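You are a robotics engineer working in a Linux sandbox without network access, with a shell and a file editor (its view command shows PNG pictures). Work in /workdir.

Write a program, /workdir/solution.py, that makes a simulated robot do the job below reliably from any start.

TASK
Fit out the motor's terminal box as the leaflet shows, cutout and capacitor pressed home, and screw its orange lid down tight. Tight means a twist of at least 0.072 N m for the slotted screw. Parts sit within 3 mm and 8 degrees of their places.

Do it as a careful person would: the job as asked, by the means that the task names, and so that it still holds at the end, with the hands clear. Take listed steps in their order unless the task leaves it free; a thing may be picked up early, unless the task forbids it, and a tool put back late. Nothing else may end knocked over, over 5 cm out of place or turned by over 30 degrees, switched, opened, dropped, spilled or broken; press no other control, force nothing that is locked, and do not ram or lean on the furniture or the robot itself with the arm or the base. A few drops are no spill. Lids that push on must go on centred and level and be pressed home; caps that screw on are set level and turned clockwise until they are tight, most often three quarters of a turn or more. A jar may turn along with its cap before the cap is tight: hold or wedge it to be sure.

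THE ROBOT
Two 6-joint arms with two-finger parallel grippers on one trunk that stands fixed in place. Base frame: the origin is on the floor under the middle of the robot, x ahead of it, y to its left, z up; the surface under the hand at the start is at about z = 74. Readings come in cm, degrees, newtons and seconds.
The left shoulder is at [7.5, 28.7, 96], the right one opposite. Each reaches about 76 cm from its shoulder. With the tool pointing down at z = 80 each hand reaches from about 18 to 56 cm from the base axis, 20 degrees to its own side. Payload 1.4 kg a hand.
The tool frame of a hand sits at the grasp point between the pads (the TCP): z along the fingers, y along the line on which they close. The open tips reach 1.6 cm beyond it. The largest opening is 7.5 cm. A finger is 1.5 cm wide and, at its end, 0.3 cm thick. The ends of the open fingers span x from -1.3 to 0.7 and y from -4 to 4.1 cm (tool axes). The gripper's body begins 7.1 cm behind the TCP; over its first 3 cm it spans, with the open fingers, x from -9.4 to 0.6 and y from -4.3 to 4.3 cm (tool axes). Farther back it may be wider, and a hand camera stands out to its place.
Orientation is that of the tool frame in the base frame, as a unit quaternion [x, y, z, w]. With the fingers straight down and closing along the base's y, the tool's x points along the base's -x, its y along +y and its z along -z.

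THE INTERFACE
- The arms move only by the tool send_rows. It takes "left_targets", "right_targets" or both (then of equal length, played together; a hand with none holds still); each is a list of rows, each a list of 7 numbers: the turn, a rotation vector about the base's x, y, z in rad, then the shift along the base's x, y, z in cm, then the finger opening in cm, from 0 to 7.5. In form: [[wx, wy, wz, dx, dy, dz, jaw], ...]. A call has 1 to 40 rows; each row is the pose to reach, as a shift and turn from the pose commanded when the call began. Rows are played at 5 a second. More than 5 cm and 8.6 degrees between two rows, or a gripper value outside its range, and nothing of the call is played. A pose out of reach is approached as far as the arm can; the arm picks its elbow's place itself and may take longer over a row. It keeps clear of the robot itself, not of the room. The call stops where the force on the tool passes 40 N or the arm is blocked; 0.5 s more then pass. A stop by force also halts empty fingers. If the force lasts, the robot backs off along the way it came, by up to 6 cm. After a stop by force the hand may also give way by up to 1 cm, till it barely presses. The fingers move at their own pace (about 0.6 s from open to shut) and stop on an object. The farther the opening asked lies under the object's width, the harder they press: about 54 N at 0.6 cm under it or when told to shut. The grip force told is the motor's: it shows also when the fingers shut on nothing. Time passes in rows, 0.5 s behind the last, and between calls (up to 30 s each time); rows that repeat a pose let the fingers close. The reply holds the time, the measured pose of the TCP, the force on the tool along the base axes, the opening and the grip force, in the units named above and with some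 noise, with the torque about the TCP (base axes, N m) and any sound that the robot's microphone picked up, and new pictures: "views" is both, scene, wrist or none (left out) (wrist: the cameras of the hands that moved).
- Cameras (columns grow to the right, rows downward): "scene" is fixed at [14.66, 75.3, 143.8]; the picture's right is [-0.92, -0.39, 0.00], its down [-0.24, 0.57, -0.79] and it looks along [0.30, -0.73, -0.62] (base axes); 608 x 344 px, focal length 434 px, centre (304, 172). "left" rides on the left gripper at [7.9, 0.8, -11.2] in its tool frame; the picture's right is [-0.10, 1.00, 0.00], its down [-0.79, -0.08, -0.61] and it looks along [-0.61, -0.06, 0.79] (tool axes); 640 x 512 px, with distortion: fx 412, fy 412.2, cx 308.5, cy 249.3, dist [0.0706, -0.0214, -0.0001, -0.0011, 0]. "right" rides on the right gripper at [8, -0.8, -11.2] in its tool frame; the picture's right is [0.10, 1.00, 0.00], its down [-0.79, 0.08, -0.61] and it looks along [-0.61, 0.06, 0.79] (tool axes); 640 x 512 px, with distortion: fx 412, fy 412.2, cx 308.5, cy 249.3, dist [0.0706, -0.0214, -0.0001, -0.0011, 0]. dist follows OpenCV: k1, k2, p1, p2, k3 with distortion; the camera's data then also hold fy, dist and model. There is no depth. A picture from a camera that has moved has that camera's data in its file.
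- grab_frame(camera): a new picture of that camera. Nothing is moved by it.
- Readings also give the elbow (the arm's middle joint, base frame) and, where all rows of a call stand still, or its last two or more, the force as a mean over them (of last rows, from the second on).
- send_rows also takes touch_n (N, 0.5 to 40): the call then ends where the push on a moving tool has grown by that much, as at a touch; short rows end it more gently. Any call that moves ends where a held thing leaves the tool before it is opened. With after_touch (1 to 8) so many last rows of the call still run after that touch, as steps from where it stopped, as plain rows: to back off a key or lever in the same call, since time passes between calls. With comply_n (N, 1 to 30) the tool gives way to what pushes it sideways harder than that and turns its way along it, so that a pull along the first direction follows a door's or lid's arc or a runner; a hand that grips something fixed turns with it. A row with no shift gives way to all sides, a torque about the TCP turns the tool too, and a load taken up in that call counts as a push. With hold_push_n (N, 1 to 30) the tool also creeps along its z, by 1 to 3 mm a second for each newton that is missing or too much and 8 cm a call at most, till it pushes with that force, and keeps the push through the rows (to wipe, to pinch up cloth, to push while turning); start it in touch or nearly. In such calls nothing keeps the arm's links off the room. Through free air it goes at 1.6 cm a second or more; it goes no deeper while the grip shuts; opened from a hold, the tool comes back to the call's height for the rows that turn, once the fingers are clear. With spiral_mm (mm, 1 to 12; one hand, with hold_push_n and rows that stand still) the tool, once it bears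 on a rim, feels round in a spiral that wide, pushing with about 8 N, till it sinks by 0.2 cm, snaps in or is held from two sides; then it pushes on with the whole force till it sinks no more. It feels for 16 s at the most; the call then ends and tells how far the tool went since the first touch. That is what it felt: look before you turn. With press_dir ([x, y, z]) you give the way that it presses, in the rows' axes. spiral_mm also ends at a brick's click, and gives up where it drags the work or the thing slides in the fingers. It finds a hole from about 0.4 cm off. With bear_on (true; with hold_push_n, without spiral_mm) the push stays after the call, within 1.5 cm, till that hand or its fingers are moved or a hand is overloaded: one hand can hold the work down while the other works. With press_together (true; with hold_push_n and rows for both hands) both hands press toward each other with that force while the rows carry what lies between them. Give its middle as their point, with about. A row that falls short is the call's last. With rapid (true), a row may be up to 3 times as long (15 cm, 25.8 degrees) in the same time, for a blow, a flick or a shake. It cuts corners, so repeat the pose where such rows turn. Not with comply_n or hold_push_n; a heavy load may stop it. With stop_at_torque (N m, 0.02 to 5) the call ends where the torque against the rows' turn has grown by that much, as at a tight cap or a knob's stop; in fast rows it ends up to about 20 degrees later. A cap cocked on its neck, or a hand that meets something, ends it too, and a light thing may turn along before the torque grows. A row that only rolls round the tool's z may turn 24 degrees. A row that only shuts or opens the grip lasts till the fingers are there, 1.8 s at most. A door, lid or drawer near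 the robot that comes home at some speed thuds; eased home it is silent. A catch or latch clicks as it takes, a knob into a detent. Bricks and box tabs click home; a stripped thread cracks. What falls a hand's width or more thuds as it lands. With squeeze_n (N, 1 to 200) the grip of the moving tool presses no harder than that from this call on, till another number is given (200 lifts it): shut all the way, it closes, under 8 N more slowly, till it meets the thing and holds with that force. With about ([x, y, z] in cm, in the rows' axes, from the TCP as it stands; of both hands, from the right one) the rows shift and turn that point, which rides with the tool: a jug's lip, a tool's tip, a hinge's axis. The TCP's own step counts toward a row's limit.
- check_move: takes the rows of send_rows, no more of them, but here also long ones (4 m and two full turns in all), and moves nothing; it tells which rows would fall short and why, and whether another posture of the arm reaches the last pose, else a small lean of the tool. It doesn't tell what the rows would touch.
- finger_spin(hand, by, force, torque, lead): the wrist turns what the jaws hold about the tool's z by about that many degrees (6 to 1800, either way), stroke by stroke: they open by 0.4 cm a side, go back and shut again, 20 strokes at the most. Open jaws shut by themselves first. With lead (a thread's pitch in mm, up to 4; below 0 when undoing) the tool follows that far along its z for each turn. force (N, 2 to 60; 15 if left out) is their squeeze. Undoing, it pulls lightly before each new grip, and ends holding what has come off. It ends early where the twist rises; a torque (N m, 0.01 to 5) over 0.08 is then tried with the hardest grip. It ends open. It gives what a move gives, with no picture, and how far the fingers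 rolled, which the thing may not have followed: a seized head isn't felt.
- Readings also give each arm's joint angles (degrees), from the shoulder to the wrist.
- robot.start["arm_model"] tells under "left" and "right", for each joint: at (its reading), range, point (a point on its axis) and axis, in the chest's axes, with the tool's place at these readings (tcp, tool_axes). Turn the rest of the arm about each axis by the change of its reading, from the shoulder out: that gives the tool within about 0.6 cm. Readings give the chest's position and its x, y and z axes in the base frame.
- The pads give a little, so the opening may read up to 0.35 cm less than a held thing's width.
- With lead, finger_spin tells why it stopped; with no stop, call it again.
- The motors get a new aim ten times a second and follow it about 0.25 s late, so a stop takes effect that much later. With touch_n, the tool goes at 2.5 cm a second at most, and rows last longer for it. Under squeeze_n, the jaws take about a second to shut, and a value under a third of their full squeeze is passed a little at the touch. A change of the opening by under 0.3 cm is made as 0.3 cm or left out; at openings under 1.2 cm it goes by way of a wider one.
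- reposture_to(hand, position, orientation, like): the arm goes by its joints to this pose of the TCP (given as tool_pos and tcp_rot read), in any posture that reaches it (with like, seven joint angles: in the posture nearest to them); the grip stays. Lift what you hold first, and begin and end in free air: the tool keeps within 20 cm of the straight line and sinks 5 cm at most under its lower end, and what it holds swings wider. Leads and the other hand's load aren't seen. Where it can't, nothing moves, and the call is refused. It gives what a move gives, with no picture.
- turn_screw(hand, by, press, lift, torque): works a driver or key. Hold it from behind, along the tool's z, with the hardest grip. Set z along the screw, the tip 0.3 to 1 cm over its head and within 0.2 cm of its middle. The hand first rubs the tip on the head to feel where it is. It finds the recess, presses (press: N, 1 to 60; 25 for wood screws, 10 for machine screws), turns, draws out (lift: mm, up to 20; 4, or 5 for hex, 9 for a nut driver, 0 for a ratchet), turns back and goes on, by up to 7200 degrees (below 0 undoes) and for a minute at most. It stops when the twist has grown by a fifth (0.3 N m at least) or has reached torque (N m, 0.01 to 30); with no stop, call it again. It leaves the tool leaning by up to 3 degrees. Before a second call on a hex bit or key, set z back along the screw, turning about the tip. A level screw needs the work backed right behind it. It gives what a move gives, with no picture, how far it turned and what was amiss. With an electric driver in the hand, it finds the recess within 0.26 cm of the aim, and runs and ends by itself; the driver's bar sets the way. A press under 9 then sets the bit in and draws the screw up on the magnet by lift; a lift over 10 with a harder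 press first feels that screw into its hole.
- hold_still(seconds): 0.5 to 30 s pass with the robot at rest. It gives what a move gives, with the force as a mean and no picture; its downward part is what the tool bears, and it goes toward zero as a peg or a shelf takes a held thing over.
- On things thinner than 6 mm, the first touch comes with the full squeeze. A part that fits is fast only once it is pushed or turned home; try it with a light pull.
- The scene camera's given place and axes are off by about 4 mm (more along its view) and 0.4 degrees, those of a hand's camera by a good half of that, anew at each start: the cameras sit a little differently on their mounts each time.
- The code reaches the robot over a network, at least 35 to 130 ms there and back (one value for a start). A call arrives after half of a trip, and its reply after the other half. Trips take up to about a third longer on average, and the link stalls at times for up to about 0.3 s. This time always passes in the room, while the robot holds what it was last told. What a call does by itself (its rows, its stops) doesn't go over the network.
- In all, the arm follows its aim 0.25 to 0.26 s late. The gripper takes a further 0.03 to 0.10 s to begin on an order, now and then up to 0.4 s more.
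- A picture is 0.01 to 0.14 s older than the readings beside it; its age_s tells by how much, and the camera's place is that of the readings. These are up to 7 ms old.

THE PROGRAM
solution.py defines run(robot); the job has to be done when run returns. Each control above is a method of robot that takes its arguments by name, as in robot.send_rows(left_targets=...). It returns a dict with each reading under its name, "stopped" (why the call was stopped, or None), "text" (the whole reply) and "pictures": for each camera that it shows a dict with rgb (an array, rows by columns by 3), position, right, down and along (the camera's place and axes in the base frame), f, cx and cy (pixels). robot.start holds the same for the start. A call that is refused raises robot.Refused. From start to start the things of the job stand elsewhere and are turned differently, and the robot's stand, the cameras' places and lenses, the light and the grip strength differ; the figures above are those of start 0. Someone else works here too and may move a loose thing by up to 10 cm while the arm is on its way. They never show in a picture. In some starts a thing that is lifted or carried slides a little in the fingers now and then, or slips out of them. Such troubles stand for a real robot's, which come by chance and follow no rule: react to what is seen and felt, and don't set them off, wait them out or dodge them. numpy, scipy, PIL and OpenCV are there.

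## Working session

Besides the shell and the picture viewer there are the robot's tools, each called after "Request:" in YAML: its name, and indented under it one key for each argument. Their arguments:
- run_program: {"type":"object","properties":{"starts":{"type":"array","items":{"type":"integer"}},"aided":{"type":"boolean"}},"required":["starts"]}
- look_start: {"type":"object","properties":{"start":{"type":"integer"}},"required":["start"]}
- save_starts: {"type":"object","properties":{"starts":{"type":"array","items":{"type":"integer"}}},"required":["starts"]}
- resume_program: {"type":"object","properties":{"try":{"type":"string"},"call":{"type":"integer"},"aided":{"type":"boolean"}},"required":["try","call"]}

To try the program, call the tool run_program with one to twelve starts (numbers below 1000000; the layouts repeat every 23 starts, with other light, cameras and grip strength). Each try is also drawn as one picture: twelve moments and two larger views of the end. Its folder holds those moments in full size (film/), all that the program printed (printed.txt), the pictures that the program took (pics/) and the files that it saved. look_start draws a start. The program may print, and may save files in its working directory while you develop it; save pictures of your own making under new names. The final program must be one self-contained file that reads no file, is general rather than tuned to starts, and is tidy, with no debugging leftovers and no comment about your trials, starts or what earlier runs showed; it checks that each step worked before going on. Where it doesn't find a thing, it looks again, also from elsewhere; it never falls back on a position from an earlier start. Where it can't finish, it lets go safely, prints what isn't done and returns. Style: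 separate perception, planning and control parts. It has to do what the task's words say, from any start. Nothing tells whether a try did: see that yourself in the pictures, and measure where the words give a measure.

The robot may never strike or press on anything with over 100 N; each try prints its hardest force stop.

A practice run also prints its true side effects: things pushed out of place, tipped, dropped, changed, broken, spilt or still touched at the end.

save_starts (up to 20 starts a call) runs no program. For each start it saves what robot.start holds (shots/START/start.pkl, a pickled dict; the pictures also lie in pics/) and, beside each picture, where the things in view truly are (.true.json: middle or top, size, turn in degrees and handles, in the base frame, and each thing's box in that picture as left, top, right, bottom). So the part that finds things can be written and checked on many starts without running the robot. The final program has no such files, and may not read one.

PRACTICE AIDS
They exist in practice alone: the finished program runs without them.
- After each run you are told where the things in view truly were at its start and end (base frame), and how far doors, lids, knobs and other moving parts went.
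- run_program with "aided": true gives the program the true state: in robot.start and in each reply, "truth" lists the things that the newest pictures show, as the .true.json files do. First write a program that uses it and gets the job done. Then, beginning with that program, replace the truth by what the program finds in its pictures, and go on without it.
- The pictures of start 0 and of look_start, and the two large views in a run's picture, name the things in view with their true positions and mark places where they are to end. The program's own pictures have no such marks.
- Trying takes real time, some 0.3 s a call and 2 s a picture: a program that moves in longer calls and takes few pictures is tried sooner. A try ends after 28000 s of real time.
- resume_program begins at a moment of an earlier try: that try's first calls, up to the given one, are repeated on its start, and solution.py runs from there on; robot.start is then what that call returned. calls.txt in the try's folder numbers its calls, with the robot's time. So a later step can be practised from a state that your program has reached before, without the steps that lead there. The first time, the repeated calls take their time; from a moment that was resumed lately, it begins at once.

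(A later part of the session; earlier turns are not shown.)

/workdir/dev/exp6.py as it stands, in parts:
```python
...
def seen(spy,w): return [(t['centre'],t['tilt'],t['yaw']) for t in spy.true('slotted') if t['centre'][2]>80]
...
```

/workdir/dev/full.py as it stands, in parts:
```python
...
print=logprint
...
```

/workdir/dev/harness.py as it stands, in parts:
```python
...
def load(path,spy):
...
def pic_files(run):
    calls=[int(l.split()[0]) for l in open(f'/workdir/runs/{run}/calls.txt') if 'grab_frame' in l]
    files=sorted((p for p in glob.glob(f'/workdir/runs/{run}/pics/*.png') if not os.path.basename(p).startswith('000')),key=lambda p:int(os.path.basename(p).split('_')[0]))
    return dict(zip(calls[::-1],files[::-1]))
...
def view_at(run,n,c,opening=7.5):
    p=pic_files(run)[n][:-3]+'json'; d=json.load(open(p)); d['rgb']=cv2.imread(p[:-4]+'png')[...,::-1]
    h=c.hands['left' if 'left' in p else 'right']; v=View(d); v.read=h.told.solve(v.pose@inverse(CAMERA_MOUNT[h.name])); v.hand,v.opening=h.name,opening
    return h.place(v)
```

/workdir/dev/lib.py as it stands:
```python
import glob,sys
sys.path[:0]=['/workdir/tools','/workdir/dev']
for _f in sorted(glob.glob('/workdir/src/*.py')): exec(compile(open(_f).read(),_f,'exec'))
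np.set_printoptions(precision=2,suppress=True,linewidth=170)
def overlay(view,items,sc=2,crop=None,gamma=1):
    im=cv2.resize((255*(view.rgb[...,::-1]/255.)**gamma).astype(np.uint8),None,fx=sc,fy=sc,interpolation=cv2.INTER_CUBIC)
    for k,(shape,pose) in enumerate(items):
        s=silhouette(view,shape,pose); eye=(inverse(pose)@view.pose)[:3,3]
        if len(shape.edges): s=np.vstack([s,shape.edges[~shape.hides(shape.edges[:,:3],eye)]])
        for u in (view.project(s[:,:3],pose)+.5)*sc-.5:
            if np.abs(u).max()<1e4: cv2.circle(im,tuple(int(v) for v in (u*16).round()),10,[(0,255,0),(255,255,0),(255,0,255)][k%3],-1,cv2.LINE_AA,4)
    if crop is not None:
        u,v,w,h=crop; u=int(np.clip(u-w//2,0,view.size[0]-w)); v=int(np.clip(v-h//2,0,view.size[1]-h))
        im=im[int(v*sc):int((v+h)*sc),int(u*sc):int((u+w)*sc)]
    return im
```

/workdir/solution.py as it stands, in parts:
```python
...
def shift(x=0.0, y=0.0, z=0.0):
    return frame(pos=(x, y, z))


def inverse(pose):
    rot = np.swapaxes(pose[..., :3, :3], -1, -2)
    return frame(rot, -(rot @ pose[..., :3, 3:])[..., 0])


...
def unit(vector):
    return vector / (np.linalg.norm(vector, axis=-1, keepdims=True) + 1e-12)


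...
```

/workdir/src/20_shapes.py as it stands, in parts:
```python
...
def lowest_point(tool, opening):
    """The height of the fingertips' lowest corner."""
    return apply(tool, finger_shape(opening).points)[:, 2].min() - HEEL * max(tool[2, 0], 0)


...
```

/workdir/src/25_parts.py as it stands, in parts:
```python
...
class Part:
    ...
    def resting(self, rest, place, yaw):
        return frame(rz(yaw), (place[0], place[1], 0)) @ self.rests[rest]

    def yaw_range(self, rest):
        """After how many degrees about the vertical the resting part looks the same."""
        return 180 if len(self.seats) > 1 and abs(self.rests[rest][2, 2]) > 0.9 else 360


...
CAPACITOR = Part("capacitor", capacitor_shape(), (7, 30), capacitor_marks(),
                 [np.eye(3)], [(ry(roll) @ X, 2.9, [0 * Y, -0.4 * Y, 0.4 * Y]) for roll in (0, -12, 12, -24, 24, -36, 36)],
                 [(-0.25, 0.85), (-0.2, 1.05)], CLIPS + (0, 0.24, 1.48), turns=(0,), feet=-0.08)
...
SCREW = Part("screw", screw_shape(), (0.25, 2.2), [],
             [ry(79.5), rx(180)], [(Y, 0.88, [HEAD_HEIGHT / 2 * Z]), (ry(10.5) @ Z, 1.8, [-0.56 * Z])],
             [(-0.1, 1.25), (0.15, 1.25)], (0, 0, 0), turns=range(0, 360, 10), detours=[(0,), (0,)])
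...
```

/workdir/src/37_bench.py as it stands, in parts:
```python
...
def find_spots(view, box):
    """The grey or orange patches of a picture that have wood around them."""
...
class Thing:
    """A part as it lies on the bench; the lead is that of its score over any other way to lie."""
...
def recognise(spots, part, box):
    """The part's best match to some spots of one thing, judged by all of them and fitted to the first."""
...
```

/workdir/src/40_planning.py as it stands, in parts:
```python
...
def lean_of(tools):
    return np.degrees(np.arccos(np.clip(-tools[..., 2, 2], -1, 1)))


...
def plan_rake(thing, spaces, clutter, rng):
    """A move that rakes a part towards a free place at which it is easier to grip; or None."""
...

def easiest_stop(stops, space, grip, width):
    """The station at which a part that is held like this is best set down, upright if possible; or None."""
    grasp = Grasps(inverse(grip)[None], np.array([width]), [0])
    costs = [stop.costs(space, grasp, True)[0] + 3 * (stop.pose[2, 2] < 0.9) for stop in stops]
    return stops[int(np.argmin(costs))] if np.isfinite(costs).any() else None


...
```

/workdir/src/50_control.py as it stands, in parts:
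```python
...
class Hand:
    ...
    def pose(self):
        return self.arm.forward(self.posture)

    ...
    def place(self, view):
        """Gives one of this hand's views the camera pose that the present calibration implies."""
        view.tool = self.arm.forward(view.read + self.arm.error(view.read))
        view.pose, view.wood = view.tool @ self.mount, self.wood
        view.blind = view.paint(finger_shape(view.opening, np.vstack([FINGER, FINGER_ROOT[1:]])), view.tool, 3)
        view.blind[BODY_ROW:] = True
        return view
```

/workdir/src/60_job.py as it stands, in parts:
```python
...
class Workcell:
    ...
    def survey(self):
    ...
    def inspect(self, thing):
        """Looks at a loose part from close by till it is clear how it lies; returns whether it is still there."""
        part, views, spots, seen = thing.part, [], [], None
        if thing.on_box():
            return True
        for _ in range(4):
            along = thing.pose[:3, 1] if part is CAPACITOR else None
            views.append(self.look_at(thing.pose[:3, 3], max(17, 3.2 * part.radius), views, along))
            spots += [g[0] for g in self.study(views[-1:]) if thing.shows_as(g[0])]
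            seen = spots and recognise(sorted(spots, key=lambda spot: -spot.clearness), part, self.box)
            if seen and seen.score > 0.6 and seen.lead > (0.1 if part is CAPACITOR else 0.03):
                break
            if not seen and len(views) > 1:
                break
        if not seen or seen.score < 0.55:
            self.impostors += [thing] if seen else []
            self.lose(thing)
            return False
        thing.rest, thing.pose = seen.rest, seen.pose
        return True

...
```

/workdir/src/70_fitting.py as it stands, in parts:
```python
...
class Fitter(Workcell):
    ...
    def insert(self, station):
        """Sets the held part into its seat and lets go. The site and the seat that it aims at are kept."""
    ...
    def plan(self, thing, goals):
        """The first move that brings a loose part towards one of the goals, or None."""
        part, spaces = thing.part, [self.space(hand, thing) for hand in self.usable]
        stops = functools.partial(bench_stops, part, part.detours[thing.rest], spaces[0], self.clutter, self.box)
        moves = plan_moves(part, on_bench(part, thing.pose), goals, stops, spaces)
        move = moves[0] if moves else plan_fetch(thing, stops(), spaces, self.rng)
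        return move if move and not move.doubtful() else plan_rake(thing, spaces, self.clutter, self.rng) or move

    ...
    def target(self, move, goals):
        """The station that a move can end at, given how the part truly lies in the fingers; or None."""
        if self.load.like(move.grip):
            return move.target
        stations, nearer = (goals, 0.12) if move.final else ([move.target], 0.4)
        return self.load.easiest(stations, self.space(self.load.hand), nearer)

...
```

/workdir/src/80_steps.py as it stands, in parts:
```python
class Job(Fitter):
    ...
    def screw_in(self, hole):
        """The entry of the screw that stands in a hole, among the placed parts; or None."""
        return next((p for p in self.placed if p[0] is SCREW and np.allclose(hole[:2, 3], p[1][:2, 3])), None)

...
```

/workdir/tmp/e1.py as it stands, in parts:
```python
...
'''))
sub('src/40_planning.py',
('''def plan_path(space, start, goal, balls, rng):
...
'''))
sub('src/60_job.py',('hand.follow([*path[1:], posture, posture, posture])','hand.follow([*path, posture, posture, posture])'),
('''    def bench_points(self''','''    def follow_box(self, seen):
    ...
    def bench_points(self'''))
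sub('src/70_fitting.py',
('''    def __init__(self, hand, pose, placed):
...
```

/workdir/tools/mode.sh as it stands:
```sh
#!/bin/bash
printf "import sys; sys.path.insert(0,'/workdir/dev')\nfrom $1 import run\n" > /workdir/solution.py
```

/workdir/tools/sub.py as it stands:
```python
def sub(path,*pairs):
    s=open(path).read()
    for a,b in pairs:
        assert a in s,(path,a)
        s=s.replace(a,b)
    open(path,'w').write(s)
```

```bash
cd /workdir && python - <<'EOF'
import sys; sys.path.insert(0,'tools')
from sub import sub
sub('src/25_parts.py',("        return 180 if len(self.seats) > 1 and abs(self.rests[rest][2, 2]) > 0.9 else 360","        return 360 // len(self.seats) if abs(self.rests[rest][2, 2]) > 0.9 else 360"))
EOF
cat dev/full.py; cd dev; cat > t24.py <<'EOF'
from harness import *
import re
tot=collections.Counter()
for run in sorted(os.listdir('/workdir/runs')):
    if not run.startswith('074'): continue
    txt=open(f'/workdir/runs/{run}/log.txt').read()
    cks=[(name,int(n)) for name,n in re.findall(r'CHECKPOINT (\S+) call (\d+)',txt)]
    if not cks: continue
    c=load(f'/workdir/runs/{run}/survey.ck',None)
    out=[]
    for n,x,y,tx,ty,tz in re.findall(r'\[(\d+) t=\d+\] PLAN screw \[ *(\S+) +(\S+) *\].*true \(\[(\S+), (\S+), (\S+)\]',txt):
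        n=int(n); p=np.array([float(x),float(y)])
        if float(tz)>74.7: continue
        n=max(k for k in pic_files(run) if k<=n)
        v=view_at(run,n,c)
        spots=[s for s in find_spots(v,c.box) if np.linalg.norm(s.place[:2]-p)<2.0 and s.area<2.2]
        if not spots: out.append('none'); continue
        t=recognise(spots[:1],SCREW,c.box)
        out.append((t.rest,round(float(t.lead),2))); tot[t.rest,t.lead>0.03]+=1
    print(run,out,flush=True)
print(tot)
EOF
python t24.py
```

```text
import builtins, io
LOG=open('log.txt','w',buffering=1); say=builtins.print
def logprint(*a,**k):
    k.pop('file',None); k.pop('flush',None); say(*a,file=LOG,**k)
from tracer import *
import tracer, harness
for m in (lib,tracer,harness): m.print=logprint
print=logprint
def stamp(): return f'[{S.spy.n} t={S.spy.t:.0f}]'
def near(part,p):
    t=sorted(S.spy.true(KEY[part]),key=lambda t:np.linalg.norm(np.array(t['centre'][:2])-p[:2]))
    return t and (np.round(t[0]['centre'],1).tolist(),t[0]['tilt'],t[0]['yaw'])
after(Hand,'dip',lambda r,h,p,hi,lo:None)
def on_plan(mv,c,th,goals):
    if mv is None: return print(stamp(),'PLAN none',th.part.name,th.pose[:2,3])
    T=th.pose@mv.tool
    if mv.stroke is not None: return print(stamp(),'PLAN RAKE',th.part.name,th.pose[:2,3],mv.hand,f'cost {mv.cost:.1f} slack {c.clutter.slack} lean {lean(T)} stroke',mv.stroke,'tip',apply(T,[TIP_Z*Z])[0],'true',near(th.part,th.pose[:3,3]))
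    print(stamp(),'PLAN',th.part.name,th.pose[:2,3],'rest',th.rest,f'score {th.score:.2f}',mv.hand,'final' if mv.final else f'stop {mv.target.pose[:2,3]}',f'lean {lean(T)} cost {mv.cost:.1f}',f'ASKEW tilt {np.degrees(np.arcsin(T[2,1])):.0f} yaw {wrap(heading(T[:3,1])-heading((th.pose@inverse(mv.grip))[:3,1])):.0f} o {mv.opening:.1f}' if mv.askew else '','true',near(th.part,th.pose[:3,3]))
after(Fitter,'plan',on_plan)
def on_tips(r,v,t):
    print('  tips',None if r is None else apply(inverse(v.tool),[r[:3,3]])[0])
    save_overlay(f'{S.spy.n}_tips',v,[(t.part.shape,t.pose if r is None else r)],t.pose[:3,3],160,3)
after(lib,'find_at_fingertips',on_tips)
after(Fitter,'target',lambda r,c,mv,g:print('  grip change',tw(c.load.grip@inverse(mv.grip))[:3].round(),(c.load.grip-mv.grip)[:3,3],'goal' if r else 'NO GOAL'))
after(Fitter,'centre_capacitor',lambda r,c,s:print(stamp(),'centred'))
after(Fitter,'put_down',lambda r,c,s=None:print(stamp(),'put down',c.loose[-1].pose[:2,3]))
after(Fitter,'press_home',lambda r,c,p,s:print(stamp(),'pressed',r))
after(Workcell,'inspect',lambda r,c,t:r or print(stamp(),'LOST',t.part.name,t.pose[:2,3],near(t.part,t.pose[:3,3])))
after(Workcell,'take_stock',lambda r,c,g,w:print(stamp(),'stock',[(t.part.name[-5:],t.pose[:2,3].round().tolist()) for t in r]))
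after(Covering,'set_on',lambda r,A,t:print('  on',tw(inverse(A.site.pose@A.seat)@A.hand.pose@A.load.grip)))
after(Covering,'offset',lambda r,A:print('  lid off',r))
def on_seated(r,v,part,pose,screens):
    print(stamp(),'seated',None if r is None else tw(inverse(pose)@r),truth(part))
    save_overlay(f'{S.spy.n}_seated',v,[(part.shape,pose if r is None else r)],pose[:3,3],200,2)
after(lib,'find_seated',on_seated)
def on_side(r,v,lid):
    print(stamp(),'lid_on_box',None if r is None else tw(r),truth(LID)); save_overlay(f'{S.spy.n}_side',v,[(LID.shape,lid)]+([(WALLS,lid@inverse(r))] if r is not None else []))
after(lib,'lid_on_box',on_side)
def on_head(r,v,hole,scr):
    print(stamp(),'head',r,truth(SCREW)); save_overlay(f'{S.spy.n}_head',v,[(HEAD,hole@shift(z=r or 0))],hole[:3,3],120,3)
after(lib,'head_height',on_head)
after(Driver,'take_hold',lambda r,d:print(f' {S.spy.n} hold',d.miss(),d.hand.opening,f'{d.site.fit.share:.2f}',end=''))
after(Driver,'stroke',lambda r,d:print(' ->',r,[(t[2],int(t[4])) for t in truth(SCREW)]))
after(lib,'plan_strokes',lambda r,*a:print(stamp(),'STROKES',r and (r[0],5*len(r[1]),lean(r[1][0]))))
after(Hand,'look',lambda v,h:setattr(v,'call',S.spy.n))
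REC=open('records.pkl','wb')
def record(name):
    f=getattr(lib,name)
    def g(*a):
        b=io.BytesIO(); Light(b).dump((a,S.spy.truth)); pickle.dump((name,S.spy.n,b.getvalue()),REC); REC.flush()
        return f(*a)
    setattr(lib,name,g)
for _n in ('find_at_fingertips','lid_on_box','find_seated','head_height','find_again','fit_held'): record(_n)
TROUBLES=[]
_init=Trouble.__init__
def tinit(s,*a):
    _init(s,*a); print(stamp(),'TROUBLE',*a); TROUBLES.append(f'{S.spy.n}:{str(a[0])[:44]}')
    if hasattr(S,'view'): cv2.imwrite(f'{S.spy.n}_trouble.jpg',S.view.rgb[...,::-1])
Trouble.__init__=tinit
def checkpoint(c,spy,name):
    c.truth=[t for t in [*getattr(c,'truth',[]),*spy.all.values()] if name=='survey' or 'motor' in t['name']]
    if name!='survey': c.views=list(c.lenses().values()); c.sightings={}
    dump(c,spy,name)
def run(robot,stop=99):
    try:
        spy,c=revive(robot); out=[]; t0=time.process_time()
        for k,(name,step,needed) in enumerate(c.steps()):
            if k<c.done or k>=stop: continue
            print(stamp(),'=====',name)
            try: step(); out.append(f'{k}:{spy.t:.0f}')
            except Trouble as e:
                out.append(f'FAIL {name}: {e}'); c.withdraw()
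                if needed: break
            c.done=k+1; checkpoint(c,spy,'survey' if k==0 else f's{k}')
        c.withdraw()
    except Exception: say(traceback.format_exc(limit=-3))
    say(' '.join(out),f'cpu {time.process_time()-t0:.0f}'); say(len(TROUBLES),TROUBLES[:8]); spy.save()
074_start101 [(0, 0.13), (0, 0.17), (0, 0.12), (0, 0.2), (0, 0.12)]
074_start103 [(0, 0.15), (0, 0.16), (0, 0.18), (0, 0.12), (1, 0.03), (0, 0.13), (0, 0.03), (0, 0.15), (0, 0.06), (0, 0.03), (1, 0.1), (0, 0.15), (0, 0.08), (0, 0.02)]
074_start111 [(0, 0.15), (0, 0.11), (0, 0.11), (0, 0.06), (0, 0.13), (0, 0.16)]
074_start114 []
074_start92 [(0, 0.18), (0, 0.15), (0, 0.19), (0, 0.18), (0, 0.2), (0, 0.17), (0, 0.18)]
074_start93 [(0, 0.06), (0, 0.16), (0, 0.13), (0, 0.21), (0, 0.15), (0, 0.1)]
074_start94 []
074_start95 [(0, 0.18), (0, 0.17), (0, 0.13), (0, 0.13), (0, 0.13)]
074_start96 [(0, 0.17), (0, 0.28), (0, 0.16), (0, 0.13), (0, 0.16), (0, 0.08)]
074_start97 [(0, 0.2), (0, 0.14), (0, 0.17), (0, 0.16), (0, 0.19), (0, 0.17), (0, 0.18)]
074_start98 [(0, 0.14), (0, 0.1), (0, 0.1), (0, 0.09), (0, 0.15), (0, 0.1), (0, 0.13)]
074_start99 [(0, 0.17), (0, 0.11), (0, 0.2), (0, 0.11), (0, 0.2), (0, 0.17), (0, 0.21), (0, 0.22), (0, 0.14)]
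Counter({(0, np.True_): 68, (0, np.False_): 2, (1, np.False_): 1, (1, np.True_): 1})
```

```bash
cd /workdir && python - <<'EOF'
import sys; sys.path.insert(0,'tools')
from sub import sub
sub('src/60_job.py',("""            if seen and seen.score > 0.6 and seen.lead > (0.1 if part is CAPACITOR else 0.03):
                break""","""            end_on = seen and part is SCREW and seen.rest > 0 and len(spots) < 2
            if seen and not end_on and seen.score > 0.6 and seen.lead > (0.1 if part is CAPACITOR else 0.03):
                break"""))
EOF
cd dev; cat > t25.py <<'EOF'
from harness import *
run='074_start111'
c=load(f'/workdir/runs/{run}/s8.ck',None)
for grp in ([743,745],[761,763,765,767],[765,767],[776,778],[787,789,791],[865,868],[972,974,977]):
    spots=[]
    for n in grp:
        v=view_at(run,n,c); spots+=[s for s in find_spots(v,c.box) if np.linalg.norm(s.place[:2]-(47.2,-2.7))<2.5][:1]
    t=recognise(sorted(spots,key=lambda s:-s.clearness),SCREW,c.box)
    print(grp,'rest',t.rest,np.round(t.pose[:3,3],2),'score %.2f lead %.2f'%(t.score,t.lead))
free=[h for h in c.holes if not c.screw_in(h)]
goals=c.goals(SCREW,[h@t for h in free for t in SCREW.seats])
for place in [(47.2,-2.7),(40,10),(45,-15)]:
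    t=Thing(SCREW,1,SCREW.resting(1,place,0)); c.loose=[t]
    t0=time.time(); mv=c.plan(t,goals)
    if mv is None: print(place,'none'); continue
    T=t.pose@mv.tool
    print(place,mv.hand,mv.final,'askew',mv.askew,'stroke',mv.stroke,'cost %.1f'%mv.cost,'lean %.0f'%lean_of(T),T[2,0],'width',mv.width,'low',lowest_point(T,mv.width), None if mv.target is None else (mv.target.pose[:3,3],lean_of(mv.target.pose@mv.tool)),'%.0fs'%(time.time()-t0))
    print('   grip',np.round(mv.grip[:3,3],2))
EOF
python t25.py
```

```text
[743, 745] rest 1 [46.73 -2.13 74.33] score 0.77 lead 0.10
[761, 763, 765, 767] rest 1 [47.1  -2.98 74.33] score 0.84 lead 0.26
[765, 767] rest 1 [47.42 -3.13 74.33] score 0.86 lead 0.14
[776, 778] rest 1 [47.14 -2.86 74.33] score 0.77 lead 0.14
[787, 789, 791] rest 1 [47.02 -3.   74.33] score 0.79 lead 0.20
[865, 868] rest 1 [47.33 -2.8  74.33] score 0.74 lead 0.08
[972, 974, 977] rest 1 [47.22 -3.05 74.33] score 0.78 lead 0.18
(47.2, -2.7) right False askew True stroke None cost 7.0 lean 10 0.1736481451659335 width 0.88 low 73.922347794478 (array([39.41,  0.04, 74.59]), np.float64(5.308042067764216)) 22s
   grip [-0.07 -0.    1.24]
(40, 10) left False askew True stroke None cost 5.1 lean 10 -0.1736481504909995 width 0.88 low 74.0004475697014 (array([39.34, -0.14, 74.59]), np.float64(0.0674027221830921)) 20s
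   grip [-0.13 -0.    1.29]
(45, -15) none
```

```bash
cd /workdir && python - <<'EOF'
import sys; sys.path.insert(0,'tools')
from sub import sub
sub('src/40_planning.py',('''def easiest_stop(stops, space, grip, width):''','''def plan_topple(thing, spaces, clutter, rng):
    """A move that tips a standing screw over, by a short stroke at the height of its shank; or None."""
    lying = Thing(SCREW, 0, shift(*thing.pose[:3, 3]))
    move = plan_rake(lying, spaces, clutter, rng)
    if move:
        move.tool, move.stroke = inverse(thing.pose) @ shift(z=1.5) @ lying.pose @ move.tool, 3.5 * unit(move.stroke)
    return move


def easiest_stop(stops, space, grip, width):'''))
sub('src/70_fitting.py',('''        stops = functools.partial(bench_stops, part, part.detours[thing.rest], spaces[0], self.clutter, self.box)
''','''        if part is SCREW and thing.rest:
            return plan_topple(thing, spaces, self.clutter, self.rng)
        stops = functools.partial(bench_stops, part, part.detours[thing.rest], spaces[0], self.clutter, self.box)
'''))
EOF
cd dev; sed -i 's/^for grp in (.*):/for grp in ():/' t25.py; python t25.py; cd ..; tools/mode.sh short; cat solution.py
```

```text
(47.2, -2.7) right False askew False stroke [-1.75 -3.03  0.  ] cost 2.6 lean 19 0.18547426940439224 width 0.0 low 75.4830522227764 None 33s
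   grip [-0.24  1.73  0.69]
(40, 10) left False askew False stroke [-2.68  2.25  0.  ] cost 2.5 lean 9 -0.005996627129755686 width 0.0 low 75.5709938242652 None 41s
   grip [-0.15 -1.69  0.85]
(45, -15) right False askew False stroke [ 3.29 -1.2   0.  ] cost 6.9 lean 31 -0.4283461362705315 width 0.0 low 76.33361646841281 None 34s
   grip [ 1.04 -1.78  2.35]
import sys; sys.path.insert(0,'/workdir/dev')
from short import run
```

```bash
cd /workdir && sed -i 's/shift(z=1.5) @ lying.pose/shift(z=1.35) @ lying.pose/' src/40_planning.py && cd dev && python -c "import short" && rm -f log.txt records.pkl
```

```text
(no output)
```

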